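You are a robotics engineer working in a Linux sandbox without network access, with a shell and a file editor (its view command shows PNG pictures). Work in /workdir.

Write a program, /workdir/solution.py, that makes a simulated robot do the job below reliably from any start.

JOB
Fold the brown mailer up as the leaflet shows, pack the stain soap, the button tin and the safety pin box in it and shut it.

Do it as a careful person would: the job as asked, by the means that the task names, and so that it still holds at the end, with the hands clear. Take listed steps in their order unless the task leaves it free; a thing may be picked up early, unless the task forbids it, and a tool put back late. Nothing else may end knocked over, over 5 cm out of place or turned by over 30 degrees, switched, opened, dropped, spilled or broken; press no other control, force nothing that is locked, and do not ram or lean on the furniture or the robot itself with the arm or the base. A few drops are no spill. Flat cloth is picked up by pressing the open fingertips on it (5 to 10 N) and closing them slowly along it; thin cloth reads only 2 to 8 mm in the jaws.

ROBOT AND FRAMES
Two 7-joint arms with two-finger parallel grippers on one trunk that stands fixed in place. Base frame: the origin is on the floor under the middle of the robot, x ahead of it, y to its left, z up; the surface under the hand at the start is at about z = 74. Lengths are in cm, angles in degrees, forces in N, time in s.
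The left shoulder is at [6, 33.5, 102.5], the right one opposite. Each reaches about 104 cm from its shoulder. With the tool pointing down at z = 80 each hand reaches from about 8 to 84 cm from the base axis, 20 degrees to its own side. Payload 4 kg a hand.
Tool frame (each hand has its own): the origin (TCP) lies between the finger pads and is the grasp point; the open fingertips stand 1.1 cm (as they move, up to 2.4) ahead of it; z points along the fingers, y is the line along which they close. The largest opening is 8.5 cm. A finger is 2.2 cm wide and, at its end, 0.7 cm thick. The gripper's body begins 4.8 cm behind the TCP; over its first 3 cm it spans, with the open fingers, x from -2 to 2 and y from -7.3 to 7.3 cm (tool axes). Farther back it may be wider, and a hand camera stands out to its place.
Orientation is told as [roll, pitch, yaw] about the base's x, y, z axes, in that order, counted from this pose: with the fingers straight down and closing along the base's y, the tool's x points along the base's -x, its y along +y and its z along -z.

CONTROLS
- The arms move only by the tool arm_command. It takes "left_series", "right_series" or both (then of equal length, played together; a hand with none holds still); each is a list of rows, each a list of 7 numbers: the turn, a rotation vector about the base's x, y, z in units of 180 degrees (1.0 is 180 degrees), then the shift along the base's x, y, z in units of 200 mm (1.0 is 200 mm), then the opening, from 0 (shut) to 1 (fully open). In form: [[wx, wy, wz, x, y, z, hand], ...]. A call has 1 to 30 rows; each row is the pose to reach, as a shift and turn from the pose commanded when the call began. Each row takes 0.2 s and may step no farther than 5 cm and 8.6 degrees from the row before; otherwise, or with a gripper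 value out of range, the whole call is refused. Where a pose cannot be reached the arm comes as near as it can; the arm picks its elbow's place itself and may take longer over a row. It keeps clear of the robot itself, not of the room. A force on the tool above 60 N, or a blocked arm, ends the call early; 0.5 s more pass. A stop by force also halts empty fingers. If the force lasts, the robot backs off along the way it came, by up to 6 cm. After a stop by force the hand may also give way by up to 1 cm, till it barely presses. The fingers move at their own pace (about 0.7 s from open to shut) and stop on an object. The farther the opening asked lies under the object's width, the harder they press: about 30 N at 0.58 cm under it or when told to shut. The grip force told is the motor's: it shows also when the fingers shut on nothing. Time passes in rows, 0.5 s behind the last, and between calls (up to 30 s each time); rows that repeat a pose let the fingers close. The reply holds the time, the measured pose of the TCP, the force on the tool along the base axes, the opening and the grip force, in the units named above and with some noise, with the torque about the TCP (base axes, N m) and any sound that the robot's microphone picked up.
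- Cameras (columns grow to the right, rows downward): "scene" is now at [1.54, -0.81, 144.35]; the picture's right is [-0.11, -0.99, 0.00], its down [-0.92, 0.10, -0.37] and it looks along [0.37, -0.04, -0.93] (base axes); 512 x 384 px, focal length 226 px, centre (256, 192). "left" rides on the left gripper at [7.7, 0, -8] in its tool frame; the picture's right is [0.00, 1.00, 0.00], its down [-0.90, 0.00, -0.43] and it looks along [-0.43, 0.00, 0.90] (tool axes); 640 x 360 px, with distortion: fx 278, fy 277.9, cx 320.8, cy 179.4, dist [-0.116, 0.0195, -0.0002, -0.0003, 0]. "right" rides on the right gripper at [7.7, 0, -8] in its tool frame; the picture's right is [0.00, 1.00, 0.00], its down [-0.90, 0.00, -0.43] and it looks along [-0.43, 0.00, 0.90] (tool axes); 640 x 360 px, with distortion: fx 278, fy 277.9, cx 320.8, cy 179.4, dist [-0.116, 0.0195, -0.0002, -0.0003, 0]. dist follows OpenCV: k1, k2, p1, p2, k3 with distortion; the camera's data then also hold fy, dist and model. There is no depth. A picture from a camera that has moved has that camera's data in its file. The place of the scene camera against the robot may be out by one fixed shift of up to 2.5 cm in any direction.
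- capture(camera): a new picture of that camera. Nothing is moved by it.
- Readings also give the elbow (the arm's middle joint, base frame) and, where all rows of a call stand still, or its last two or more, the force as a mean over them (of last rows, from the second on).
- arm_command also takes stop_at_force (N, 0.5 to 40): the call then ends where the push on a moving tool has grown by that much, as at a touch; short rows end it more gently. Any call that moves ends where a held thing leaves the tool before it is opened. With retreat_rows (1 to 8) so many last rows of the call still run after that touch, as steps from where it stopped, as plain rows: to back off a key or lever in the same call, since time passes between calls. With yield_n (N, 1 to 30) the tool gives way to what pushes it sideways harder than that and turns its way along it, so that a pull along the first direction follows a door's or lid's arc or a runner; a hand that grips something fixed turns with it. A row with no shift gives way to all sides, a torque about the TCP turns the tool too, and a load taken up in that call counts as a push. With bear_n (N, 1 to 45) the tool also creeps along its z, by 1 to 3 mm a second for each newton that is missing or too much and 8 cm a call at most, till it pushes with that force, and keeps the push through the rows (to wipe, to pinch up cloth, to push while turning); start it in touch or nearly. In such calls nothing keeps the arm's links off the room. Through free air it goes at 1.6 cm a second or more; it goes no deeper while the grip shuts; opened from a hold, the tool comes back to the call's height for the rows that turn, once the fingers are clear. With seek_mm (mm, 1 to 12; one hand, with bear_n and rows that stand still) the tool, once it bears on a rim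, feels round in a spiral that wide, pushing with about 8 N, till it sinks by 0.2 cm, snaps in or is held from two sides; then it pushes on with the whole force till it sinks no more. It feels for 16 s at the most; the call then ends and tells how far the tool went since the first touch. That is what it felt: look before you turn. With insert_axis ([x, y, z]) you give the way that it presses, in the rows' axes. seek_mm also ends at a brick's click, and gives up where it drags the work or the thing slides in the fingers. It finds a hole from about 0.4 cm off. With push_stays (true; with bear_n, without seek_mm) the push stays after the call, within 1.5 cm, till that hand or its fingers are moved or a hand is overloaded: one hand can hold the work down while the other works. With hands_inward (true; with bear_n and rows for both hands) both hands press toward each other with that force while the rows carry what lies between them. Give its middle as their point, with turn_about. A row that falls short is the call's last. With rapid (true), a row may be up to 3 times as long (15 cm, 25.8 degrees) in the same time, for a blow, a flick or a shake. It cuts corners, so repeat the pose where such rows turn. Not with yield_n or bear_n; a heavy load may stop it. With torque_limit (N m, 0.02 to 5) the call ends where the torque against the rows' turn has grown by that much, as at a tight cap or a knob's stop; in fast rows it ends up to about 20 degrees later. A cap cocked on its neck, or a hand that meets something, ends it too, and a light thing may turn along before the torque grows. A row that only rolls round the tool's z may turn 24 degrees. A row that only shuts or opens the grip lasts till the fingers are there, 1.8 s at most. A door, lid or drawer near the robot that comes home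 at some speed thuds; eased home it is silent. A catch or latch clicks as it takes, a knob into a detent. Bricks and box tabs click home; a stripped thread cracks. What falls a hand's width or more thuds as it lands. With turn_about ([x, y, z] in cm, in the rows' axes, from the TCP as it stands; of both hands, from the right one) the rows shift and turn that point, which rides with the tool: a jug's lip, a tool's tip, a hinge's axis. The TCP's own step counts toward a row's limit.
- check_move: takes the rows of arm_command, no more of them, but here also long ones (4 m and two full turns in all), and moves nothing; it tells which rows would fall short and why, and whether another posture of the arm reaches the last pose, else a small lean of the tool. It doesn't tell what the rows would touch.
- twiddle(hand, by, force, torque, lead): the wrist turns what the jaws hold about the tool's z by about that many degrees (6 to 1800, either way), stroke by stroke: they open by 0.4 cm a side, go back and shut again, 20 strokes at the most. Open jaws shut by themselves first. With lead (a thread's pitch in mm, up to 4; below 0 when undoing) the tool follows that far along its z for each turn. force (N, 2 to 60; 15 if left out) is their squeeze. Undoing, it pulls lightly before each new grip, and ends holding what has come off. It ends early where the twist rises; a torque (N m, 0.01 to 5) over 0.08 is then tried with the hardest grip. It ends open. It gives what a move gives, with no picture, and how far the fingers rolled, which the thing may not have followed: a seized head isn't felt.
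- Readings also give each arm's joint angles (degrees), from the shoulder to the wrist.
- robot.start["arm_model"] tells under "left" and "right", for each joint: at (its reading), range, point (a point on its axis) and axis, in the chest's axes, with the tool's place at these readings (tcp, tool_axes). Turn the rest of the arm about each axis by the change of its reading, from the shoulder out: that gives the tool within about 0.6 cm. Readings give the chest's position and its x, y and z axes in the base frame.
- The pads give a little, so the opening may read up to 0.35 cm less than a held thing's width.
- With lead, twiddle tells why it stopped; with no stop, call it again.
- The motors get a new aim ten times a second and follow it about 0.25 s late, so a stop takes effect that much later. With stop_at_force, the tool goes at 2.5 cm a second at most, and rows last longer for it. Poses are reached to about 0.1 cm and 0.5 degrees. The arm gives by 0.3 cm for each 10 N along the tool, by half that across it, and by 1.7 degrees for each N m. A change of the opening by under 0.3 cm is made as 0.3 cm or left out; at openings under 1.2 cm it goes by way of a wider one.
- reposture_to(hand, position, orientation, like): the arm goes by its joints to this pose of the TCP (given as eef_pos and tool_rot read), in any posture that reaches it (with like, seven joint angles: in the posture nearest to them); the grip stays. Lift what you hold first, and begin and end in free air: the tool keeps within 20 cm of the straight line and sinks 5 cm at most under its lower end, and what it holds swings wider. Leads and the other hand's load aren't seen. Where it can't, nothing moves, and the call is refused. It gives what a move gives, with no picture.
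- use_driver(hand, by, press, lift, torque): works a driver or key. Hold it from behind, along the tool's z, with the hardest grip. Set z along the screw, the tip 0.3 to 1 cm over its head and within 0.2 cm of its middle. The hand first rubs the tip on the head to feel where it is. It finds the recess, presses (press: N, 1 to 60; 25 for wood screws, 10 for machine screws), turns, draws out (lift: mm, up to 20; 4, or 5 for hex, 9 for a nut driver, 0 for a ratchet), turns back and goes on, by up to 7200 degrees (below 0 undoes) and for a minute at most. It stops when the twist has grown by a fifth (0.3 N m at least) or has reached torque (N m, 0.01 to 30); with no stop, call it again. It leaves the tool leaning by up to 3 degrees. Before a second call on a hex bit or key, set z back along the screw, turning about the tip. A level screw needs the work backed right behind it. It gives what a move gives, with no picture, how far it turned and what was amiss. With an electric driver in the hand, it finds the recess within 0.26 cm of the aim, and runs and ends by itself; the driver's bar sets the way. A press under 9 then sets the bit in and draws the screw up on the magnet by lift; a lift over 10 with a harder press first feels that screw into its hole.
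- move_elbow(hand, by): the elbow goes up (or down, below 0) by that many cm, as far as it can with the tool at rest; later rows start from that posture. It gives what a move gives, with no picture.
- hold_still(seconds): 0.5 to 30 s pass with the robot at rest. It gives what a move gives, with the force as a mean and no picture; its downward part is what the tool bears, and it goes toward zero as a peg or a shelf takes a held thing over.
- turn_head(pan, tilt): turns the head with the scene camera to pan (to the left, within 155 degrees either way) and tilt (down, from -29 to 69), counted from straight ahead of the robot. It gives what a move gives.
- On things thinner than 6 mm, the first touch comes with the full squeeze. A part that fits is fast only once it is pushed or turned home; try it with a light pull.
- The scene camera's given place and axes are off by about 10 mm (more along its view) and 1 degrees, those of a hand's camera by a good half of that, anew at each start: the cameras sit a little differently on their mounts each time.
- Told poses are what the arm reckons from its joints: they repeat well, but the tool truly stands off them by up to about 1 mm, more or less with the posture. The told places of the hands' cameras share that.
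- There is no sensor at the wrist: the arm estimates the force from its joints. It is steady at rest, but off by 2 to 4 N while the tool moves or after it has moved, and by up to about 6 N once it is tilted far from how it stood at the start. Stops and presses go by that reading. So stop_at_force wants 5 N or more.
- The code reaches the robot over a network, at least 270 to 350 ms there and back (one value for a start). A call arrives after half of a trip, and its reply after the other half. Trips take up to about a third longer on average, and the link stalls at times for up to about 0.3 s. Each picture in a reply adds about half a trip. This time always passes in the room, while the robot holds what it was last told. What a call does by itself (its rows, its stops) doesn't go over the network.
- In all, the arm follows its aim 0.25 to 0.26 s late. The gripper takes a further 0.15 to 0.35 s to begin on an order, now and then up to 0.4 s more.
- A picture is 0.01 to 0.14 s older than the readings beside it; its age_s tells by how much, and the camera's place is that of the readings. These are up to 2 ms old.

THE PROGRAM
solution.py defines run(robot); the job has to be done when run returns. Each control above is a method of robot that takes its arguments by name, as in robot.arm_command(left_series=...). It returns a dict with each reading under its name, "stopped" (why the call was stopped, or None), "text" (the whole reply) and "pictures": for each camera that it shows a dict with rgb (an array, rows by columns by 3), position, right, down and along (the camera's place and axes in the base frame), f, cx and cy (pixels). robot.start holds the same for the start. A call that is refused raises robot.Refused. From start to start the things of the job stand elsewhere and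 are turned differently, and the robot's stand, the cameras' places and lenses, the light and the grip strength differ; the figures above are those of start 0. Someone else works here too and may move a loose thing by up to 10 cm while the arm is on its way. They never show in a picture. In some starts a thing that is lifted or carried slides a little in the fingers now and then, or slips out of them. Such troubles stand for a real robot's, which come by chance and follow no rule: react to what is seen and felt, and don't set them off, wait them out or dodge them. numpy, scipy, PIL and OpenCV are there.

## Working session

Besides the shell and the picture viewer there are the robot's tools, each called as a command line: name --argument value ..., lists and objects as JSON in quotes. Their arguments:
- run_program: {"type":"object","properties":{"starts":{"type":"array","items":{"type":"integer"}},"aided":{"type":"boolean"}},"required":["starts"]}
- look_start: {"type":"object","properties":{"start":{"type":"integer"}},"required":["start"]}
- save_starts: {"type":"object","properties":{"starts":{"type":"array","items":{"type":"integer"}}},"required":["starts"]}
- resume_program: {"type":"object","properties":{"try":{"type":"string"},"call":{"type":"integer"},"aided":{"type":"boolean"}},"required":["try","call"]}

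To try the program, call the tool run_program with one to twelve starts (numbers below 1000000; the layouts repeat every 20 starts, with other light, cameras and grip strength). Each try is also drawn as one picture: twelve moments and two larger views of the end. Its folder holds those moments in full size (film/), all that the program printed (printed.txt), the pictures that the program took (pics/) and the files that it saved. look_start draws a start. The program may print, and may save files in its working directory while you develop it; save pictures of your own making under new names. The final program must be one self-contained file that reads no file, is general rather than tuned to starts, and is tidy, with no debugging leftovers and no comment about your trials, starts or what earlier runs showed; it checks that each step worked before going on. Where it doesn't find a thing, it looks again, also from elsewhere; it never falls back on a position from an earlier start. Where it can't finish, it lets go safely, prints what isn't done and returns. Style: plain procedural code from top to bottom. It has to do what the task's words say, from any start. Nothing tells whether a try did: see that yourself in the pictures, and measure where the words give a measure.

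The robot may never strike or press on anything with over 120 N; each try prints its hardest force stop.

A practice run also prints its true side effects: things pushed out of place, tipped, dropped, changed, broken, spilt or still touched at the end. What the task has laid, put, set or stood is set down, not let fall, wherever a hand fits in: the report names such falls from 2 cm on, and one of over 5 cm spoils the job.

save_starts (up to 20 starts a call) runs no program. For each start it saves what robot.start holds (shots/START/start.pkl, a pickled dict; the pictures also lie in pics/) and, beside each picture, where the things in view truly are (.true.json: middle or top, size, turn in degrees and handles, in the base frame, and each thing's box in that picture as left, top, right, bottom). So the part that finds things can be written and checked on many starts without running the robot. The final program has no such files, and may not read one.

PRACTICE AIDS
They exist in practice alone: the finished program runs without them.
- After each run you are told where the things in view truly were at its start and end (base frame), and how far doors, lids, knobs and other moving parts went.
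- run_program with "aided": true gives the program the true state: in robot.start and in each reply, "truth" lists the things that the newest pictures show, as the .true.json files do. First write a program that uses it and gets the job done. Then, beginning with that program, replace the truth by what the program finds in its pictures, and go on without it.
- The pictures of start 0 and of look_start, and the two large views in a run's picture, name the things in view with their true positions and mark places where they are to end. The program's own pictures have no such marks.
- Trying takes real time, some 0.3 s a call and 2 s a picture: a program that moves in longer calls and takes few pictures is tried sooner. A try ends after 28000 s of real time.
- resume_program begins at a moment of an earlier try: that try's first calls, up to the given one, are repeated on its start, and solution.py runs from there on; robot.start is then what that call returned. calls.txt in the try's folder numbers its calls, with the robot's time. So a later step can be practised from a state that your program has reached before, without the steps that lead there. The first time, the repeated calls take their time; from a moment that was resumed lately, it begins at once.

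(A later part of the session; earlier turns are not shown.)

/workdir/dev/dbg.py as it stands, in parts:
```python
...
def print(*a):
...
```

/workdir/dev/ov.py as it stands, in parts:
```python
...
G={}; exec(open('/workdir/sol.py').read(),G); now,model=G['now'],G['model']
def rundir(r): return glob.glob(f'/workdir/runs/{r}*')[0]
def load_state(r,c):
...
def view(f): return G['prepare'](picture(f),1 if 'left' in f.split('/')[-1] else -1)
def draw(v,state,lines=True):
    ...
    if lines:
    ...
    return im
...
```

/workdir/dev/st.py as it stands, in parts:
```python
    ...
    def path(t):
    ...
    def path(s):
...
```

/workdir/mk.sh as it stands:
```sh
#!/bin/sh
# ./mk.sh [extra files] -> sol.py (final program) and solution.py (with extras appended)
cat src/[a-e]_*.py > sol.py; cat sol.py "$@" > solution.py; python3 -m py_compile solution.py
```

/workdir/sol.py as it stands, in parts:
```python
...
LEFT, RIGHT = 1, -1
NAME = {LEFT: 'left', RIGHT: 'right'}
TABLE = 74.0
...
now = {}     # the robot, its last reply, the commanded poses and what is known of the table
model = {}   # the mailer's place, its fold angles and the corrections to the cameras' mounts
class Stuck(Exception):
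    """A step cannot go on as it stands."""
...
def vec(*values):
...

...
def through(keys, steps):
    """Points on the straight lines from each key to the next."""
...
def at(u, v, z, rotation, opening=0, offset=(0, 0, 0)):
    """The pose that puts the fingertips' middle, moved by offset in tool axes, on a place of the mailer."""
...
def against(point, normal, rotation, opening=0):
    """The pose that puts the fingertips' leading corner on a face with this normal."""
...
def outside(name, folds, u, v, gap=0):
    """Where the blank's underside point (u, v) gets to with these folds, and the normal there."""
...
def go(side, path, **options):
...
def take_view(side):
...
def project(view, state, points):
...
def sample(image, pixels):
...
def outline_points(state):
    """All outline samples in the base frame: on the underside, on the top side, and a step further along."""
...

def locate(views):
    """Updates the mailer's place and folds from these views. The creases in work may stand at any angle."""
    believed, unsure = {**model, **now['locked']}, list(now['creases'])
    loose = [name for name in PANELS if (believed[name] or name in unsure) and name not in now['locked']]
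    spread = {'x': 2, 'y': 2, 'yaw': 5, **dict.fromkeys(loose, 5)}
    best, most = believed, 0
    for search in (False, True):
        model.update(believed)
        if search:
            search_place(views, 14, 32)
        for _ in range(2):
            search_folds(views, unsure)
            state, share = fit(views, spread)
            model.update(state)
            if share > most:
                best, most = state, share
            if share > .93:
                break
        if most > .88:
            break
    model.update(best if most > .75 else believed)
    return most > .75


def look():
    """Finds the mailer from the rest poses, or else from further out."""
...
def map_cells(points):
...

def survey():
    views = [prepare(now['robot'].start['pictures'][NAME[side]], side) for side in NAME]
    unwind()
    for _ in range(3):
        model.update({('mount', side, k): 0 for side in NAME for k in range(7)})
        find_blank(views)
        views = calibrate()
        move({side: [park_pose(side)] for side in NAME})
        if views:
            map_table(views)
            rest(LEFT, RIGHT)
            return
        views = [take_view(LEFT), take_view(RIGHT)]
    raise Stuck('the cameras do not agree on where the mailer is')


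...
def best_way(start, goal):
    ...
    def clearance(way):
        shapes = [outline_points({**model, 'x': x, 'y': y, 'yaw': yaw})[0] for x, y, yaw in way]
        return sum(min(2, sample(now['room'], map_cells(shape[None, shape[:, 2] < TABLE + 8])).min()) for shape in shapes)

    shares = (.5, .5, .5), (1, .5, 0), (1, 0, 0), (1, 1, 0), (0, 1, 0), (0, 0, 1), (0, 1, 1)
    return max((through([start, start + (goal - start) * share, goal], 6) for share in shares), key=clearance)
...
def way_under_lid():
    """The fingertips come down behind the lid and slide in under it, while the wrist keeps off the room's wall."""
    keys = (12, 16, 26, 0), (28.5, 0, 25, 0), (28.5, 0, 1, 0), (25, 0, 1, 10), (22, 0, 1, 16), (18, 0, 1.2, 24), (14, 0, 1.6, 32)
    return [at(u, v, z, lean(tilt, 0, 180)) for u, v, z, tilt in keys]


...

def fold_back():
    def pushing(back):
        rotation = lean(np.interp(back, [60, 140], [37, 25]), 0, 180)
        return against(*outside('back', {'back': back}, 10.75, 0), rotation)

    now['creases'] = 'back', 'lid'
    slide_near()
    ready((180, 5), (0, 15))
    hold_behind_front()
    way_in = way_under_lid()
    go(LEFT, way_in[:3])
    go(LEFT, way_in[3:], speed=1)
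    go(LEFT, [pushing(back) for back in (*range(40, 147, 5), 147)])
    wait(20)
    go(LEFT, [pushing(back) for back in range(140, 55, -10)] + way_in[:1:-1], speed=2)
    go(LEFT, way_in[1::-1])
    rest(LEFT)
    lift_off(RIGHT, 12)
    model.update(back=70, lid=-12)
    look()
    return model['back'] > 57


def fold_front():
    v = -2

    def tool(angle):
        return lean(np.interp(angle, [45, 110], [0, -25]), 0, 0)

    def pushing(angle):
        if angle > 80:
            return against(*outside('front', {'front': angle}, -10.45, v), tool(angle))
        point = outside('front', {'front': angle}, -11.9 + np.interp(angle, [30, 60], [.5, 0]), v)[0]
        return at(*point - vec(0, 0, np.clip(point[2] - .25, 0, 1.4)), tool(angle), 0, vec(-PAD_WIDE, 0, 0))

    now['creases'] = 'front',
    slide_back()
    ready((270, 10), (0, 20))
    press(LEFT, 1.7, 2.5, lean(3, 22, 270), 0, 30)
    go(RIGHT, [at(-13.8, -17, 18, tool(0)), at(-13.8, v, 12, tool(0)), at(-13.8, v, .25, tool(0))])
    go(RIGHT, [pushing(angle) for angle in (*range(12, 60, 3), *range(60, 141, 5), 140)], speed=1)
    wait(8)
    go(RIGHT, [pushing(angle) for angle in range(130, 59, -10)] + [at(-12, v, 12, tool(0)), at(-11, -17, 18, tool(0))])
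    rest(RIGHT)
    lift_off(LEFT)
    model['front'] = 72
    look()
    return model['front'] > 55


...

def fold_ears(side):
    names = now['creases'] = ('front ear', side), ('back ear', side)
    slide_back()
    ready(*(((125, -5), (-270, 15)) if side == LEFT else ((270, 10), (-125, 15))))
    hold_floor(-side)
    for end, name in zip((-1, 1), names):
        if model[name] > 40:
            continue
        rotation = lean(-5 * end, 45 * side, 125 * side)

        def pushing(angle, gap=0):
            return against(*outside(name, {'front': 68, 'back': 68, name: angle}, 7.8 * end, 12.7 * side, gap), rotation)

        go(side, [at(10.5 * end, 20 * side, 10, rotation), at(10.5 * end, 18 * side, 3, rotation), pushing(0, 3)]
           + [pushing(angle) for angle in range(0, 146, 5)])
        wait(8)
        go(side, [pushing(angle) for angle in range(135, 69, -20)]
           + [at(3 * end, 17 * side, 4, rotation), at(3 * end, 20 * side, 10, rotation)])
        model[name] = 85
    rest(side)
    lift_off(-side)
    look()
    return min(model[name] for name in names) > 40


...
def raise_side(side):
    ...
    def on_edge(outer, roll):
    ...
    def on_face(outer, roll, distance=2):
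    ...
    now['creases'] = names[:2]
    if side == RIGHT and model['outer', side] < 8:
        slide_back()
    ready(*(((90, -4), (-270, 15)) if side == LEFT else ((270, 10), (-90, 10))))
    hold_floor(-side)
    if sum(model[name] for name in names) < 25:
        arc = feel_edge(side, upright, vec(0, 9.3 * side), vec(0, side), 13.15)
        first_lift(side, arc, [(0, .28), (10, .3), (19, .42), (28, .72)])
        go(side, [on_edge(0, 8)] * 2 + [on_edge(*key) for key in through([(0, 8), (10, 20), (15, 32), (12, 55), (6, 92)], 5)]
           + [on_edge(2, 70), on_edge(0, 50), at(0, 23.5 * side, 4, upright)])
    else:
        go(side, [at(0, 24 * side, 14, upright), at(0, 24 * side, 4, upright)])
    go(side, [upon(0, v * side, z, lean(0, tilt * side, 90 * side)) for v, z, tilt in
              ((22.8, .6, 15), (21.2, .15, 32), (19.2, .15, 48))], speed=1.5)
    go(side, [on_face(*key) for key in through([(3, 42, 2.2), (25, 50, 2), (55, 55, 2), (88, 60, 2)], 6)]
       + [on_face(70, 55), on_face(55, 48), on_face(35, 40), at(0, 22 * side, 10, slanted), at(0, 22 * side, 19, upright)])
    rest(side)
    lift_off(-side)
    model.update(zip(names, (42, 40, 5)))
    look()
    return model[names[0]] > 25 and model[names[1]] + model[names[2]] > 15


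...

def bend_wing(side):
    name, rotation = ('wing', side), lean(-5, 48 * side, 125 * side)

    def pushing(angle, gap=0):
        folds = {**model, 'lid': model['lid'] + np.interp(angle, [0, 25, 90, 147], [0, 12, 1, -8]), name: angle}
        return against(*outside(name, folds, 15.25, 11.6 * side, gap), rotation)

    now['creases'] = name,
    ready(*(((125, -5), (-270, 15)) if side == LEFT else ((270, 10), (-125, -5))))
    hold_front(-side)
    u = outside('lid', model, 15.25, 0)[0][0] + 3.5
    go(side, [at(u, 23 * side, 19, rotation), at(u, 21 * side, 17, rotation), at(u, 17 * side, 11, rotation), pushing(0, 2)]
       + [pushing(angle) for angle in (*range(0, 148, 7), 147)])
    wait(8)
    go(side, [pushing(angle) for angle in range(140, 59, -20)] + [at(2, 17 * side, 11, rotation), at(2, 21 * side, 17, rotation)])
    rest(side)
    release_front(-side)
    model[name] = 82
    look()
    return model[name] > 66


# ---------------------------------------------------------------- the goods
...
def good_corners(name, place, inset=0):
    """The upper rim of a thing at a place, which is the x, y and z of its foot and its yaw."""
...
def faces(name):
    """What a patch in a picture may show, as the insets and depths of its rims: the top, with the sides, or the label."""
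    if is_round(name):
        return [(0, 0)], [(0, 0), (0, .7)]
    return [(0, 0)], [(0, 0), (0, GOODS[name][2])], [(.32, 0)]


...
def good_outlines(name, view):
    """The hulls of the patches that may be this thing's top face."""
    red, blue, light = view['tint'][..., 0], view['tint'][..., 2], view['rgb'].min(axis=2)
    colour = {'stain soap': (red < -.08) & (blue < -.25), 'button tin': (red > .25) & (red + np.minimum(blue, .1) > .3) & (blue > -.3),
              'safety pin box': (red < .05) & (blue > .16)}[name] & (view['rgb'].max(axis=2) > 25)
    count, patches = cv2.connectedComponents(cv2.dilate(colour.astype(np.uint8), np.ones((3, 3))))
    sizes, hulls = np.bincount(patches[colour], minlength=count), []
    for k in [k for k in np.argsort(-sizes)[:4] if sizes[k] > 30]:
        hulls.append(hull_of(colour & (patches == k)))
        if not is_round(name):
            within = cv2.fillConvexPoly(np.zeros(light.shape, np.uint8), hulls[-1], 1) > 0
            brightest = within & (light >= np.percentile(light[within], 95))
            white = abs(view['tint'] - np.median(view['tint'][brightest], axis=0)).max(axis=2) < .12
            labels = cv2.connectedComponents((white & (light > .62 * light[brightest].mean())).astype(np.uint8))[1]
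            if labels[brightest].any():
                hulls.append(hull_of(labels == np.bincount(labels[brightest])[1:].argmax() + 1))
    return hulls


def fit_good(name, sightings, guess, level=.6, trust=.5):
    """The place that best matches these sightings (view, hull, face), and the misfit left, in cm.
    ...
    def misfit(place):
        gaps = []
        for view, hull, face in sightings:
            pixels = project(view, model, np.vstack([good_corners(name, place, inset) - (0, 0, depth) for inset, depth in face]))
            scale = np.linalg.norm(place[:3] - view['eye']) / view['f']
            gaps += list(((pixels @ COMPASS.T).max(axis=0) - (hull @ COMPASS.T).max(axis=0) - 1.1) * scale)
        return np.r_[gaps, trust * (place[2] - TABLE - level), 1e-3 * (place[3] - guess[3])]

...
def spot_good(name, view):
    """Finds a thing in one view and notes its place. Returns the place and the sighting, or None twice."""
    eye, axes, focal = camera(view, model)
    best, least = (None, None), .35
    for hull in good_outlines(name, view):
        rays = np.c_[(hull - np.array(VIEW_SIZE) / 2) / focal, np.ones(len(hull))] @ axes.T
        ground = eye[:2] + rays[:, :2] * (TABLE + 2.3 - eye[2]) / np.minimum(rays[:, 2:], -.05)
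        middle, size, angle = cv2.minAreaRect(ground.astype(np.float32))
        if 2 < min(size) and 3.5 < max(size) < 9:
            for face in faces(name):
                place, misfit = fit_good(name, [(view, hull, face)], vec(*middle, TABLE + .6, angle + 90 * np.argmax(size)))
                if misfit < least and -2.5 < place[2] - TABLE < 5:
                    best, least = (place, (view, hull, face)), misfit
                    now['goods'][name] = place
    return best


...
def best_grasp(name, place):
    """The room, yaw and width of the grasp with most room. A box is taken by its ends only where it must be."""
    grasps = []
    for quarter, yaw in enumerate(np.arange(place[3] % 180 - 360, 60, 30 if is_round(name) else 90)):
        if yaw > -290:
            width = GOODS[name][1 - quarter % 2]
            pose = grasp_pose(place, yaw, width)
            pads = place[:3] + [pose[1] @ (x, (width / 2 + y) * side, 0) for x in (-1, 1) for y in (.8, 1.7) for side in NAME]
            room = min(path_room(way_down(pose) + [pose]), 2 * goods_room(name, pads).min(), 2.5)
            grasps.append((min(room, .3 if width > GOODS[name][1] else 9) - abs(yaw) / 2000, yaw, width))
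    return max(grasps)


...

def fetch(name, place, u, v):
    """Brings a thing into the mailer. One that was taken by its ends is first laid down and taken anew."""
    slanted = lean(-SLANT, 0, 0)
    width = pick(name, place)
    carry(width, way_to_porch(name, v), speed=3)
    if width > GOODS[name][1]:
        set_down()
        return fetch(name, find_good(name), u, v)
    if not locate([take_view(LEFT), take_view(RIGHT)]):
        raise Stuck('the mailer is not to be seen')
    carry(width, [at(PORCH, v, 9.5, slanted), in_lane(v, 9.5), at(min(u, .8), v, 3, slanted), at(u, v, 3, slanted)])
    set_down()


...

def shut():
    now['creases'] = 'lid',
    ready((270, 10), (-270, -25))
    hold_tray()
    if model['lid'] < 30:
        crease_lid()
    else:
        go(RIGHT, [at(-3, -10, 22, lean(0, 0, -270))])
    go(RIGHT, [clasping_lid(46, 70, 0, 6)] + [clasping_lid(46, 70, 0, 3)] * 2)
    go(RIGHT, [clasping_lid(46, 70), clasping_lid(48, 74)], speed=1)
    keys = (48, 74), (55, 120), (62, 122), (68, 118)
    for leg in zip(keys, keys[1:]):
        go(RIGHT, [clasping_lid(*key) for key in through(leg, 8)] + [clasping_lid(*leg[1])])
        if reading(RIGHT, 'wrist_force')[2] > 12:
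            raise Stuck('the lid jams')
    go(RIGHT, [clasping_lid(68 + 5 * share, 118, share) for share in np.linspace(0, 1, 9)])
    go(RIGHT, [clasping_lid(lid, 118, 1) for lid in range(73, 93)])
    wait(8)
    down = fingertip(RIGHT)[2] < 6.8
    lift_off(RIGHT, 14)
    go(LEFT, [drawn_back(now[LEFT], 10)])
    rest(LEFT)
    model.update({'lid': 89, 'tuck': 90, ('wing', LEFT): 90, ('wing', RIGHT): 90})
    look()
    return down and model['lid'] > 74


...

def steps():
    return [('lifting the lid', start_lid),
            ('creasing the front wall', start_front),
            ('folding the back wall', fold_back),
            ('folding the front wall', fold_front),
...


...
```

```bash
cd /workdir; rm -rf src_088; cp -r src src_088; grep -h "walls seen" runs/088_start*/log.txt; grep -A22 "^packing the button" runs/088_start63/log.txt | cut -c1-150 | head -24; grep -h "loc \[" runs/088_start*/log.txt | sed -E 's/.*(err.*sh[0-9.]+).*/\1/' | awk '{print $2,$3,$4,$5}' | tr '\n' ';'; grep -h -E "tilt [1-9]|pin box: \[" runs/088_start*/log.txt | cut -c1-170
```

```text
   walls seen 89.2 88.4 sh 0.67 true []
   walls seen 87.1 83.9 sh 0.78 true []
   walls seen 86.2 91.1 sh 0.86 true []
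   walls seen 87.9 87.6 sh 0.81 true []
   walls seen 85.6 87.0 sh 0.85 true []
   walls seen 87.7 85.5 sh 0.87 true []
   walls seen 89.3 88.7 sh 0.86 true []
   walls seen 86.6 89.8 sh 0.89 true []
   walls seen 87.1 85.8 sh 0.90 true []
   walls seen 85.0 88.5 sh 0.77 true []
   walls seen 86.8 84.7 sh 0.79 true []
   walls seen 86.8 88.8 sh 0.70 true []
packing the button tin @374 t=1090
  loc [390] 42.9 9.7 -0.9 err 0.01 -0.06 -0.9 sh0.75 lw=90(80) |
packing the button tin: the mailer is not to be seen
  loc [401] 43.0 9.7 -0.9 err 0.06 -0.11 -0.9 sh0.90 lw=90(79) | lw79 rw86
  [401] 43.0 9.7 -0.9 err 0.06 -0.11 -0.9 sh0.90 lw=90(79) |
  loc [417] 43.0 9.7 -0.9 err 0.06 -0.11 -0.9 sh0.71 lw=90(79) |
packing the button tin: the mailer is not to be seen
  loc [428] 43.0 9.9 -0.5 err 0.06 0.05 -0.5 sh0.90 lw=90(79) |
  [428] 43.0 9.9 -0.5 err 0.06 0.05 -0.5 sh0.90 lw=90(79) |
  loc [443] 43.0 9.9 -0.5 err 0.06 0.05 -0.5 sh0.52 lw=90(79) |
packing the button tin: the mailer is not to be seen
  loc [454] 42.9 9.7 -0.6 err 0.04 -0.05 -0.6 sh0.94 lw=90(78) |
  [454] 42.9 9.7 -0.6 err 0.04 -0.05 -0.6 sh0.94 lw=90(78) |
  loc [470] 42.9 9.6 -1.0 err 0.03 -0.24 -1.0 sh0.76 lw=90(76) | lw76
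  loc [477] 42.9 9.7 -1.0 err -0.00 -0.07 -1.0 sh0.92 lw=90(75) |
   [477] button tin: [ 44.39  11.57  74.52 129.5 ] mis 0.03 err [-0.21 -0.03  0.22] 48 tilt 0 box [1.46 1.86 0.52]
  loc [483] 43.1 10.7 -1.0 err 0.06 -0.11 -1.0 sh0.91 lw=90(74) | lw74
   [483] button tin: [44.61 14.29 74.58 48.52] mis 0.05 err [-0.19 -0.01  0.28] -30 tilt 0 box [1.49 3.62 0.58]
  loc [489] 43.1 11.1 -1.0 err 0.00 -0.05 -1.0 sh0.91 lw=90(74) |
   [489] button tin: [44.64 15.24 74.57 95.75] mis 0.04 err [-0.16  0.04  0.27] 17 tilt 0 box [1.46 4.21 0.57]
packing the safety pin box @490 t=1325
  loc [506] 43.1 11.1 -0.7 err 0.04 -0.04 -0.7 sh0.81 lw=90(72) | lw72
  loc [513] 43.1 11.0 -1.0 err -0.00 -0.11 -1.0 sh0.96 lw=90(72) |
   [513] safety pin box: [ 41.62  10.67  74.81 178.92] mis 0.05 err [-0.28 -0.03  0.51] -0 tilt 0 box [-1.47 -0.35  0.81]
0.16 -0.27 0.9 sh0.93;0.14 -0.30 0.9 sh0.96;0.14 -0.27 0.8 sh0.97;0.20 -0.29 1.5 sh0.52;0.13 -0.27 0.9 sh0.97;0.12 -0.26 0.8 sh0.96;0.18 -0.31 1.2 sh0.93;0.13 -0.29 0.8 sh0.96;0.13 -0.38 0.1 sh0.86;0.12 -0.01 0.4 sh0.90;0.13 -0.05 0.5 sh0.96;0.13 -0.05 0.5 sh0.74;0.06 -0.35 0.0 sh0.91;0.15 -0.45 0.5 sh0.78;0.12 -0.03 0.5 sh0.90;0.12 -0.06 0.6 sh0.94;0.13 -0.45 0.6 sh0.82;0.11 -0.04 0.4 sh0.90;0.04 -0.04 -0.8 sh0.85;0.00 -0.02 -1.0 sh0.90;0.01 -0.06 -0.9 sh0.88;0.01 -0.06 -0.9 sh0.75;0.06 -0.11 -0.9 sh0.90;0.06 -0.11 -0.9 sh0.71;0.06 0.05 -0.5 sh0.90;0.06 0.05 -0.5 sh0.52;0.04 -0.05 -0.6 sh0.94;0.03 -0.24 -1.0 sh0.76;-0.00 -0.07 -1.0 sh0.92;0.06 -0.11 -1.0 sh0.91;0.00 -0.05 -1.0 sh0.91;0.04 -0.04 -0.7 sh0.81;-0.00 -0.11 -1.0 sh0.96;-0.06 -0.34 -0.8 sh0.82;0.00 0.10 -0.6 sh0.90;-0.00 0.05 -0.6 sh0.90;0.03 -0.36 -0.3 sh0.63;0.01 0.06 -0.6 sh0.95;0.01 0.06 -0.6 sh0.92;0.03 -0.41 -0.5 sh0.86;0.02 0.05 -0.6 sh0.94;0.03 -0.22 -0.4 sh0.89;0.04 -0.15 -0.2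 sh0.94;0.05 -0.19 -0.2 sh0.94;0.03 -0.22 -0.2 sh0.47;0.05 -0.15 -0.2 sh0.93;0.05 -0.14 -0.1 sh0.94;0.02 -0.10 -0.1 sh0.85;0.05 -0.18 -0.2 sh0.93;0.17 -0.22 0.2 sh0.89;0.10 -0.25 -0.5 sh0.86;-0.02 -0.11 -0.8 sh0.91;-0.00 -0.13 -0.7 sh0.91;0.09 -0.12 -0.4 sh0.46;0.02 -0.08 -0.7 sh0.90;-0.02 -0.12 -0.8 sh0.90;0.11 -0.11 -0.5 sh0.87;0.01 -0.14 -0.8 sh0.91;0.09 -0.26 -0.1 sh0.92;0.14 -0.12 0.2 sh0.96;0.14 -0.12 0.2 sh0.96;0.05 -0.11 0.2 sh0.32;0.12 -0.14 0.1 sh0.96;0.15 -0.12 0.3 sh0.96;0.05 -0.18 0.1 sh0.90;0.14 -0.13 0.3 sh0.96;0.15 -0.09 -0.3 sh0.92;0.09 -0.05 -0.4 sh0.97;0.09 -0.07 -0.4 sh0.97;0.14 -0.08 -0.2 sh0.37;0.09 -0.04 -0.4 sh0.97;0.08 -0.11 -0.5 sh0.97;0.14 -0.05 -0.2 sh0.91;0.10 -0.04 -0.4 sh0.97;0.28 -0.25 0.2 sh0.89;0.15 -0.02 -0.4 sh0.92;0.15 -0.06 -0.3 sh0.92;0.27 -0.29 0.3 sh0.81;0.16 -0.06 -0.3 sh0.92;0.13 -0.03 -0.4 sh0.93;0.31 -0.29 0.4 sh0.90;0.16 -0.08 -0.3 sh0.94;0.14 -0.13 0.0 sh0.88;0.06 -0.05 -0.1 sh0.92;0.06 -0.06 -0.1 sh0.93;0.13 -0.09 0.4 sh0.37;0.06 -0.06 -0.0 sh0.92;0.07 -0.14 0.0 sh0.92;0.11 -0.09 0.2 sh0.86;0.09 -0.16 -0.0 sh0.92;0.21 0.03 0.3 sh0.89;0.13 -0.03 -0.1 sh0.93;0.14 -0.02 -0.1 sh0.95;0.27 -0.04 1.0 sh0.43;0.13 -0.02 -0.0 sh0.96;0.13 -0.02 -0.0 sh0.91;0.24 0.02 0.8 sh0.84;0.13 -0.00 -0.1 sh0.95;0.04 -0.40 0.1 sh0.89;-0.01 -0.46 -0.3 sh0.81;-0.01 -0.06 0.2 sh0.88;-0.02 0.03 0.2 sh0.90;-0.02 0.03 0.2 sh0.72;0.03 -0.39 0.4 sh0.88;0.02 -0.42 0.1 sh0.75;-0.02 -0.08 0.1 sh0.87;-0.01 0.03 0.2 sh0.89;-0.01 -0.17 0.3 sh0.77;-0.03 0.04 0.1 sh0.89;   [436] safety pin box: [38.2   9.26 74.53  2.18] mis 0.05 err [-0.1  -0.34  0.23] 1 tilt 0 box [-1.34 -0.43  0.53]
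   [459] safety pin box: [41.67  9.36 74.7   1.14] mis 0.05 err [-0.13 -0.04  0.4 ] 0 tilt 0 box [-1.15 -0.57  0.7 ]
   [513] safety pin box: [ 41.62  10.67  74.81 178.92] mis 0.05 err [-0.28 -0.03  0.51] -0 tilt 0 box [-1.47 -0.35  0.81]
   [437] safety pin box: [ 37.45   9.59  74.65 179.57] mis 0.04 err [-0.25  0.19  0.35] -0 tilt 0 box [-1.37 -0.28  0.65]
   [434] safety pin box: [41.18  9.78 74.52  0.12] mis 0.04 err [-0.12 -0.02  0.22] -2 tilt 0 box [-1.58 -0.09  0.52]
   [387] stain soap: [ 40.85   2.64  73.47 143.98] mis 0.17 err [ 0.35  0.64 -0.53] 3 tilt 11
   [390] stain soap: [ 39.78   2.41  73.61 137.48] mis 0.12 err [-0.72  0.41 -0.39] -4 tilt 11
   [472] safety pin box: [ 41.42  16.28  74.27 176.68] mis 0.05 err [-0.08 -0.12 -0.03] -1 tilt 0 box [-1.29 -0.03  0.27]
   [427] safety pin box: [41.98  7.88 74.45  3.26] mis 0.06 err [-0.02 -0.12  0.15] -2 tilt 0 box [-1.4  -0.49  0.45]
   [431] safety pin box: [41.74 13.18 74.68  0.41] mis 0.04 err [-0.16 -0.12  0.38] 0 tilt 0 box [-1.26 -0.27  0.68]
   [430] safety pin box: [ 61.14 -10.52  74.24 102.83] mis 0.12 err [ 0.74  0.48 -0.66] -0 tilt 0
   [451] safety pin box: [ 41.84   9.88  74.64 180.11] mis 0.05 err [-0.06  0.08  0.34] 0 tilt 0 box [-1.32 -0.15  0.64]
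   [454] safety pin box: [ 41.38   9.57  74.54 180.81] mis 0.05 err [-0.12 -0.13  0.24] 1 tilt 0 box [-1.41 -0.17  0.54]
   [408] safety pin box: [ 48.38 -15.21  73.88 156.86] mis 0.11 err [ 0.78  0.19 -1.02] -0 tilt 0
   [427] safety pin box: [38.68  9.73 74.56  1.37] mis 0.04 err [-0.12 -0.07  0.26] 0 tilt 0 box [-1.16 -0.15  0.56]
   [371] stain soap: [ 32.92  -6.99  72.8  181.56] mis 0.23 err [ 0.32  0.91 -1.2 ] 1 tilt 11
   [475] safety pin box: [ 38.18   9.83  74.72 180.59] mis 0.05 err [-0.32  0.13  0.42] 1 tilt 0 box [-1.38 -0.1   0.72]
```

```bash
cd /workdir; ./mk.sh; ls runs/088_start63/pics/*.png | awk -F/ '{print $4}' | awk -F_ '$1>355 && $1<420' | tr '\n' ' '; cat > dev/t3.py <<'E'
import sys; sys.path.insert(0,'/workdir/dev')
from ov import *
r=sys.argv[1]; load_state(r,sys.argv[2]); ims=[]
for a in sys.argv[3:]:
    f=glob.glob(f'{rundir(r)}/pics/{a}_*.png')[0]; v=view(f)
    im=draw(v,model,False)
    P=G['project'](v,model,G['outline_points'](model)[0])
    (face,paired),n,aims,wrong=G['match_outline'](v,model,5)
    for p in P: cv2.circle(im,tuple(np.round(p).astype(int)),1,(255,0,0),-1)
    for p in P[paired]: cv2.circle(im,tuple(np.round(p).astype(int)),2,(0,255,0),-1)
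    print(a,len(paired),wrong); ims.append(im)
if len(ims)%2: ims.append(0*ims[0])
cv2.imwrite('v/m.png',np.vstack([np.hstack(ims[i:i+2]) for i in range(0,len(ims),2)]))
E

```

```text
364_left.png 365_right.png 378_left.png 379_right.png 394_left.png 395_right.png 400_right.png 402_right.png 404_right.png 411_left.png 412_right.png 419_right.png 
```

```bash
cd /workdir; ls runs/088_start63/pics/*.png | awk -F/ '{print $4}' | awk -F_ '$1>420 && $1<470' | tr '\n' ' '; OMP_NUM_THREADS=1 python3 dev/t3.py 088_start63 374 394 395 411 412
```

```text
425_right.png 426_left.png 431_right.png 433_right.png 435_right.png 442_left.png 443_right.png 454_left.png 455_right.png 459_right.png 461_right.png 463_right.png 394 117 15
395 109 0
411 110 16
412 23 3
```

View /workdir/v/m.png

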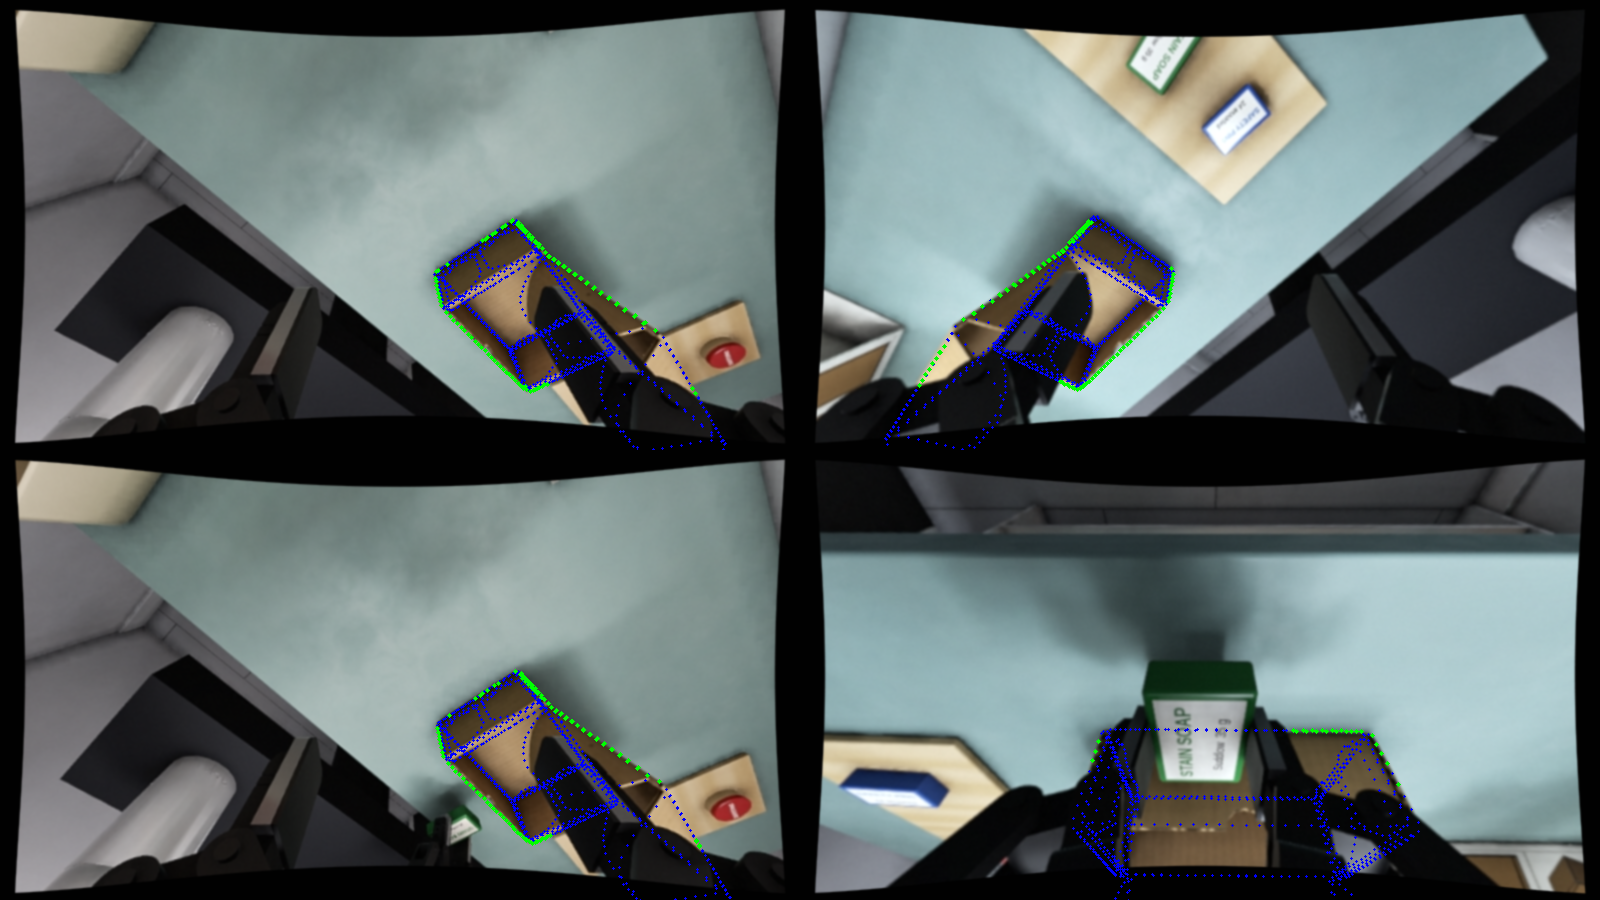

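```bash
cd /workdir; cat > dev/t4.py <<'E'
import sys; sys.path.insert(0,'/workdir/dev')
from ov import *
ims=[]
load_state('088_start63',374)
for a in (442,443):
    v=view(glob.glob(f'runs/088_start63/pics/{a}_*.png')[0]); (face,paired),n,aims,wrong=G['match_outline'](v,model,3); print(a,len(paired),wrong)
    t=((v['tone']+1)*127).astype(np.uint8); t=np.dstack([t]*3); t[v['tint'][...,0]>.9]=(0,0,255)
    for p in G['project'](v,model,G['outline_points'](model)[0]): cv2.circle(t,tuple(np.round(p).astype(int)),1,(255,0,0),-1)
    ims.append(np.hstack([draw(v,model,False),t]))
cv2.imwrite('v/m.png',cv2.resize(np.vstack(ims),None,fx=.8,fy=.8))
E
OMP_NUM_THREADS=1 python3 dev/t4.py
```

```text
442 122 19
443 12 18
```

View /workdir/v/m.png

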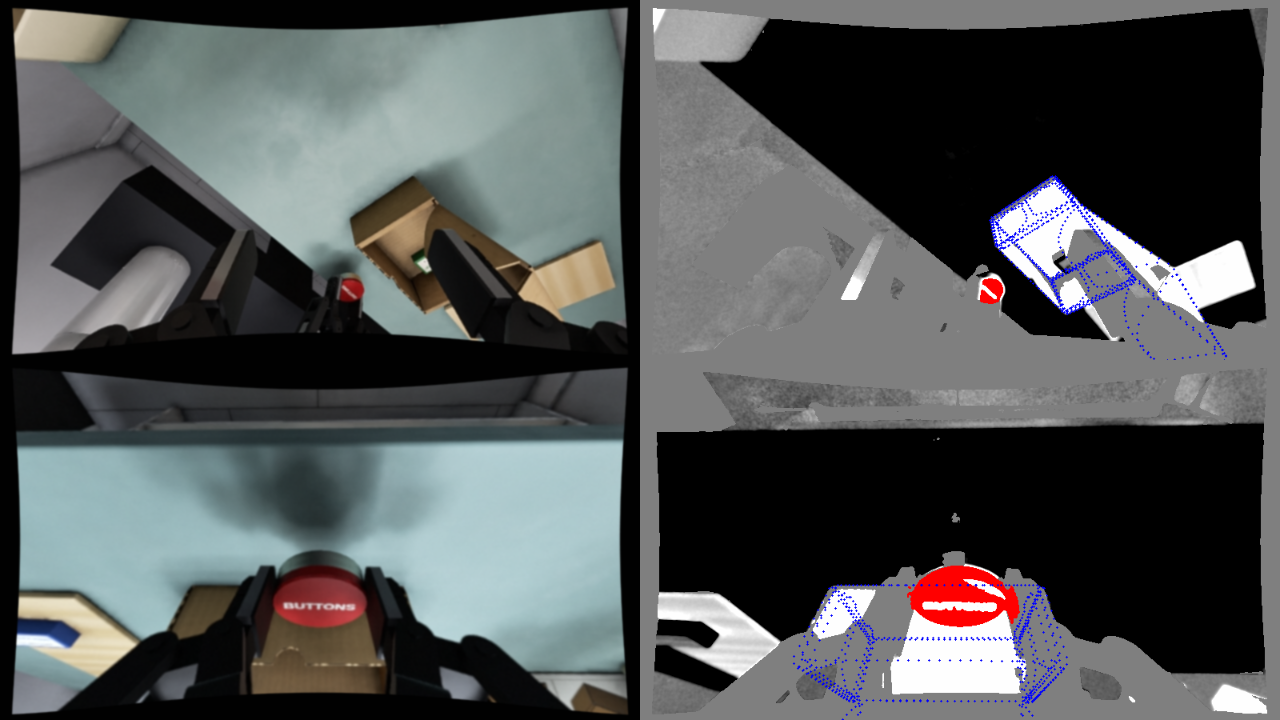

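```bash
cd /workdir; grep -B4 -A4 "RETRY" runs/088_start72/log.txt | cut -c1-170; echo; for s in 61 63 65 66 67 68 78 79 64 71 72 60; do grep -A1 -E "^bending the (right|left) wing" runs/088_start$s/log.txt | grep -E "err" | sed -E 's/.*sh([0-9.]+)/\1/' | cut -c1-60 | tr '\n' ';'; echo; done; echo; grep -h -E "^  \[" runs/088_start*/log.txt | awk '{for(i=1;i<=NF;i++) if($i=="err"){a=$(i+1);b=$(i+2); if(a>.35||a<-.35||b>.35||b<-.35) print}}' | cut -c1-150; grep -h -E "stopped|out of reach" runs/088_start*/log.txt | cut -c1-170
```

```text
bending the right wing @323 t=925
  [337] 42.9 10.0 0.3 err 0.05 0.01 0.3 sh0.91 rw=88(84) | T75 rw84
bending the left wing @337 t=968
  [352] 42.9 9.9 0.1 err 0.07 -0.12 0.1 sh0.96 lw=89(66) | L-11 lw66
RETRY bending the left wing @352
  [365] 42.8 10.0 0.1 err 0.10 0.09 0.1 sh0.93  | T73 lw83
packing the stain soap @365 t=1056
  loc [383] 42.8 9.8 0.0 err 0.14 -0.13 0.0 sh0.88 F=90 B=89 lw=89(81) | lw81
  loc [390] 42.8 9.8 -0.1 err 0.06 -0.05 -0.1 sh0.92 lw=89(80) |

0.94 rw=86 | L-11 rw85;0.91 lw=92(83) | L-7 T76 lw83;
0.90 rw=87 | rw84;0.90 lw=90(84) | L-8 T76 lw84;
0.91 rw=87 | L-10 rw83;0.93 lw=89(83) | T76 lw83;
0.91 rw=88 | rw84;0.90 lw=90(77) | lw77;
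0.96 rw=87 | L-13 rw83;0.97 lw=90(84) | T76 lw84;
0.97 rw=88 | L-11 T74 rw84;0.97 lw=89(83) | L-8 lw83;
0.92 rw=88(84) | T74 rw84;0.91 lw=89 | L-8 T71 lw85;
0.91 rw=84 | L-8 rw83;0.89 lw=89(83) | lw83;
0.88 rw=87 | rw84;0.96 lw=92(83) | L-6 lw83;
0.93 rw=88 | rw85;0.94 lw=89(83) | L-12 T75 lw83;
0.91 rw=88(84) | T75 rw84;0.96 lw=89(66) | L-11 lw66;
0.97 rw=88(84) | rw84;0.97 lw=90(77) | L-9 T76 lw77;

  [318] 43.0 9.8 0.5 err 0.15 -0.38 0.5 sh0.90 T=73(78) rw=-13(0) | T78
  [346] 42.8 9.8 0.5 err 0.02 -0.38 -0.5 sh0.91 lw=92(83) | L-7 T76 lw83
  [483] 42.7 9.6 1.2 err -0.01 -0.41 0.2 sh0.97 rw=89 | L91 T90 lw90 rw90
  [324] 39.1 9.5 -0.3 err 0.08 -0.37 -0.3 sh0.84 T=73 rw=-13(0) | T77
  [460] 38.8 9.4 -0.7 err -0.03 -0.42 -0.7 sh0.97  | L91 T90 lw90 rw90
  [316] 39.7 9.7 0.5 err 0.13 -0.45 0.5 sh0.85 T=73(78) rw=-13(0) | T78
  [329] 39.7 9.7 0.1 err 0.05 -0.47 0.1 sh0.91 rw=84 | L-8 rw83
  [344] 39.7 9.8 0.1 err 0.04 -0.45 0.1 sh0.89 lw=89(83) | lw83
  [367] 39.7 9.8 0.1 err 0.04 -0.40 0.1 sh0.89  |
  [423] 39.6 9.5 0.4 err 0.03 -0.39 0.4 sh0.88 lw=89(76) |
  [498] 39.6 9.4 0.1 err -0.01 -0.48 0.1 sh0.94 L=91 rw=89 | L90 T90 lw90 rw90
   [376] stopped in row 13 (right hand): the held thing left the tool; the commanded pose is now the measured one 
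packing the stain soap: stopped in row 13 (right hand): the held thing left the tool; the commanded pose is now the measured one
   [359] stopped in row 23 (right hand): the held thing left the tool; the commanded pose is now the measured one 
packing the stain soap: stopped in row 23 (right hand): the held thing left the tool; the commanded pose is now the measured one
```

```bash
cd /workdir; cat > dev/p4.py <<'E'
from dev.ed import *
sub(B,'def locate(views):','def locate(views, enough=.75):')
sub(B,'''    model.update(best if most > .75 else believed)
    return most > .75
''','''    model.update(best if most > enough else believed)
    return most > enough
''')
sub(D,'''    if not locate([take_view(LEFT), take_view(RIGHT)]):
        raise Stuck('the mailer is not to be seen')
''','''    check_place()
''')
sub(D,'''def fetch(name, place, u, v):''','''def check_place():
    """Looks from the left whether the mailer has been moved. If not, the finer place from both cameras stays."""
    known = dict(model)
    if not locate([take_view(LEFT)], .62):
        raise Stuck('the mailer is not to be seen')
    if all(abs(model[key] - known[key]) < limit for key, limit in (('x', .7), ('y', .7), ('yaw', 3))):
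        model.update(known)


def fetch(name, place, u, v):''')
sub(C,'''    look()
    return model[name] > 66
''','''    look()
    if model[name] < 62:
        return False
    now['locked'][name] = 88
    return True
''')
sub(D,"model.update({'lid': 89, 'tuck': 90, ('wing', LEFT): 90, ('wing', RIGHT): 90})","model.update(lid=89, tuck=90)")
E
PYTHONPATH=. python3 dev/p4.py; ./mk.sh; awk 'length>120{print FILENAME": "FNR": "length}' src/*.py; python3 -m pyflakes sol.py 2>&1 | head; grep -n -B3 -A30 "^shutting" runs/088_start61/log.txt | cut -c1-130
```

```text
src/b_see.py: 313: 122
src/c_fold.py: 128: 129
src/c_fold.py: 221: 121
src/c_fold.py: 265: 125
src/c_fold.py: 272: 123
src/c_fold.py: 482: 124
src/c_fold.py: 485: 130
src/d_pack.py: 22: 122
src/d_pack.py: 35: 135
src/d_pack.py: 59: 129
src/d_pack.py: 78: 124
src/d_pack.py: 154: 126
python3.13: No module named pyflakes
115-  loc [452] 42.8 9.6 1.6 err 0.13 -0.45 0.6 sh0.82 lw=92(75) | L-10
116-  loc [459] 42.8 10.0 1.4 err 0.11 -0.04 0.4 sh0.90 lw=92(75) |
117-   [459] safety pin box: [41.67  9.36 74.7   1.14] mis 0.05 err [-0.13 -0.04  0.4 ] 0 tilt 0 box [-1.15 -0.57  0.7 ]
118:shutting the lid @460 t=1231
119-    461 l[-0.03 22.01 21.04]F[1 0 0] r[ -0.43 -21.82  21.  ]F[-3  0  1] 
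120-    462 l[-0.03 21.99 21.04]F[ 0 -2  1] r[ -0.   -22.01  20.97]F[-1 -1  1] 
121-    465 l[-2.26 10.22  8.8 ]F[ 0 -1  0] 
122-    466 l[-2.16  9.86  6.42]F[-1  0 15] 
123-    467 l[-2.14  9.86  6.41]F[-2  0 15] r[ 2.22  0.57 16.63]F[0 1 2] 
124-    468 l[-2.13  9.86  6.41]F[-2  0 15] r[ 0.49  1.   14.35]F[-3 -1  1] 
125-    469 l[-2.13  9.85  6.41]F[-1  0 15] r[ 3.46  0.97 16.39]F[-2  0  0] 
126-    470 l[-2.13  9.86  6.41]F[-1 -1 15] r[-2.35  0.06 14.2 ]F[-1  0  0] 
127-    471 l[-2.12  9.86  6.4 ]F[-1  0 15] r[-2.28  0.   11.57]F[-2 -1  1] 
128-    472 l[-2.13  9.86  6.4 ]F[-1 -1 15] r[-1.86  0.01 10.34]F[-4  0  2] 
129-    473 l[-2.13  9.86  6.4 ]F[-1 -1 15] r[-2.1   0.02  9.03]F[-2 -2  4] 
130-    474 l[-2.12  9.86  6.4 ]F[-1 -1 15] r[-2.32  0.03  8.16]F[-3  1  3] 
131-    475 l[-2.12  9.87  6.39]F[-1  0 15] r[-3.42  0.04  8.27]F[-1 -1  4] 
132-    476 l[-2.12  9.87  6.39]F[-1  0 15] r[-3.88  0.06  6.47]F[-1 -1  6] 
133-    478 l[-2.12  9.87  6.39]F[-1 -1 15] r[-3.85  0.01 20.37]F[-1  0  0] 
134-    479 l[-2.12  9.86  6.39]F[-1 -1 14] r[ -0.06 -21.98  20.25]F[-1 -1  1] 
135-    480 l[-2.22 13.31 15.3 ]F[ 0 -2 -1] 
136-    481 l[ 0.06 22.03 19.94]F[ 0 -2  0] 
137-  [483] 42.7 9.6 1.2 err -0.01 -0.41 0.2 sh0.97 rw=89 | L91 T90 lw90 rw90
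138-end @483 t=1300
```

```bash
cd /workdir; cat > dev/p5.py <<'E'
from dev.ed import *
sub(B,'''        shapes = [outline_points({**model, 'x': x, 'y': y, 'yaw': yaw})[0] for x, y, yaw in way]
        return sum(min(2, sample(now['room'], map_cells(shape[None, shape[:, 2] < TABLE + 8])).min()) for shape in shapes)
''','''        shapes = [outline_points({**model, 'x': x, 'y': y, 'yaw': yaw})[0] for x, y, yaw in way]
        lows = [shape[None, shape[:, 2] < TABLE + 8] for shape in shapes]
        return sum(min(2, sample(now['room'], map_cells(low)).min()) for low in lows)
''')
sub(C,'''    keys = (12, 16, 26, 0), (28.5, 0, 25, 0), (28.5, 0, 1, 0), (25, 0, 1, 10), (22, 0, 1, 16), (18, 0, 1.2, 24), (14, 0, 1.6, 32)
''','''    keys = [(12, 16, 26, 0), (28.5, 0, 25, 0), (28.5, 0, 1, 0),
            (25, 0, 1, 10), (22, 0, 1, 16), (18, 0, 1.2, 24), (14, 0, 1.6, 32)]
''')
sub(C,'''            return against(*outside(name, {'front': 68, 'back': 68, name: angle}, 7.8 * end, 12.7 * side, gap), rotation)
''','''            folds = {'front': 68, 'back': 68, name: angle}
            return against(*outside(name, folds, 7.8 * end, 12.7 * side, gap), rotation)
''')
sub(C,'''        go(side, [on_edge(0, 8)] * 2 + [on_edge(*key) for key in through([(0, 8), (10, 20), (15, 32), (12, 55), (6, 92)], 5)]
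''','''        rolling = through([(0, 8), (10, 20), (15, 32), (12, 55), (6, 92)], 5)
        go(side, [on_edge(0, 8)] * 2 + [on_edge(*key) for key in rolling]
''')
sub(C,'''       + [on_face(70, 55), on_face(55, 48), on_face(35, 40), at(0, 22 * side, 10, slanted), at(0, 22 * side, 19, upright)])
''','''       + [on_face(70, 55), on_face(55, 48), on_face(35, 40)]
       + [at(0, 22 * side, 10, slanted), at(0, 22 * side, 19, upright)])
''')
sub(C,'''    go(side, [at(u, 23 * side, 19, rotation), at(u, 21 * side, 17, rotation), at(u, 17 * side, 11, rotation), pushing(0, 2)]
       + [pushing(angle) for angle in (*range(0, 148, 7), 147)])
''','''    go(side, [at(u, v * side, z, rotation) for v, z in ((23, 19), (21, 17), (17, 11))]
       + [pushing(0, 2)] + [pushing(angle) for angle in (*range(0, 148, 7), 147)])
''')
sub(C,'''    go(side, [pushing(angle) for angle in range(140, 59, -20)] + [at(2, 17 * side, 11, rotation), at(2, 21 * side, 17, rotation)])
''','''    go(side, [pushing(angle) for angle in range(140, 59, -20)]
       + [at(2, 17 * side, 11, rotation), at(2, 21 * side, 17, rotation)])
''')
sub(D,'''    """What a patch in a picture may show, as the insets and depths of its rims: the top, with the sides, or the label."""''','''    """What a patch in a picture may show, as the insets and depths of its rims: top, top and sides, or label."""''')
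sub(D,'''    colour = {'stain soap': (red < -.08) & (blue < -.25), 'button tin': (red > .25) & (red + np.minimum(blue, .1) > .3) & (blue > -.3),
''','''    colour = {'stain soap': (red < -.08) & (blue < -.25),
              'button tin': (red > .25) & (red + np.minimum(blue, .1) > .3) & (blue > -.3),
''')
sub(D,'''            pixels = project(view, model, np.vstack([good_corners(name, place, inset) - (0, 0, depth) for inset, depth in face]))
''','''            rims = [good_corners(name, place, inset) - (0, 0, depth) for inset, depth in face]
            pixels = project(view, model, np.vstack(rims))
''')
sub(D,'''            for face in faces(name):
                place, misfit = fit_good(name, [(view, hull, face)], vec(*middle, TABLE + .6, angle + 90 * np.argmax(size)))
''','''            guess = vec(*middle, TABLE + .6, angle + 90 * np.argmax(size))
            for face in faces(name):
                place, misfit = fit_good(name, [(view, hull, face)], guess)
''')
sub(D,'''            pads = place[:3] + [pose[1] @ (x, (width / 2 + y) * side, 0) for x in (-1, 1) for y in (.8, 1.7) for side in NAME]
''','''            pads = place[:3] + [pose[1] @ (x, (width / 2 + y) * side, 0)
                                for x in (-1, 1) for y in (.8, 1.7) for side in NAME]
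''')
E
PYTHONPATH=. python3 dev/p5.py; ./mk.sh; awk 'length>120{print FILENAME": "FNR": "length}' src/*.py; python3 - <<'E'
import ast,re
s=open('/workdir/sol.py').read(); t=ast.parse(s)
names=[n.name for n in t.body if isinstance(n,(ast.FunctionDef,ast.ClassDef))]+[x.id for n in t.body if isinstance(n,ast.Assign) for x in ast.walk(n.targets[0]) if isinstance(x,ast.Name)]
print([n for n in names if len(re.findall(r'\b'+n+r'\b',s))<2], len(s.splitlines()))
print([n.name for n in t.body if isinstance(n,ast.FunctionDef) and not ast.get_docstring(n) and n.end_lineno-n.lineno>8])
E
cmp sol.py solution.py && echo same
```

```text
['run'] 1615
['survey', 'fold_back', 'fold_front', 'fold_ears', 'bend_wing', 'shut', 'steps']
same
```

```bash
cd /workdir; cat > dev/p6.py <<'E'
from dev.ed import *
sub(B,"def survey():\n",'def survey():\n    """Finds the blank, calibrates the hand cameras on it and maps the table."""\n')
sub(C,"def fold_back():\n",'def fold_back():\n    """Pushes the back wall far over and holds it there, so that it springs back to nearly upright."""\n')
sub(C,"def fold_front():\n",'def fold_front():\n    """Gets a fingertip under the front wall\'s edge and pushes the wall far over."""\n')
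sub(C,"def fold_ears(side):\n",'def fold_ears(side):\n    """Folds in the ears of the front and back walls on one side."""\n')
sub(C,"def bend_wing(side):\n",'def bend_wing(side):\n    """Folds a wing of the lid inward, so that it will slide in along the side wall."""\n')
sub(D,"def shut():\n",'def shut():\n    """Brings the lid down with the tuck bent under it, and presses it home behind the front wall."""\n')
sub(E,"def steps():\n",'def steps():\n    """The job in the leaflet\'s order: each step\'s name, its function and that function\'s arguments."""\n')
E
PYTHONPATH=. python3 dev/p6.py; ./mk.sh; cmp sol.py solution.py && echo same; grep -n "print(" solution.py
```

```text
same
1575:            print(f'{task}: {trouble}')
1622:        print(f"Not done, from {now['task']} on: {trouble}")
```

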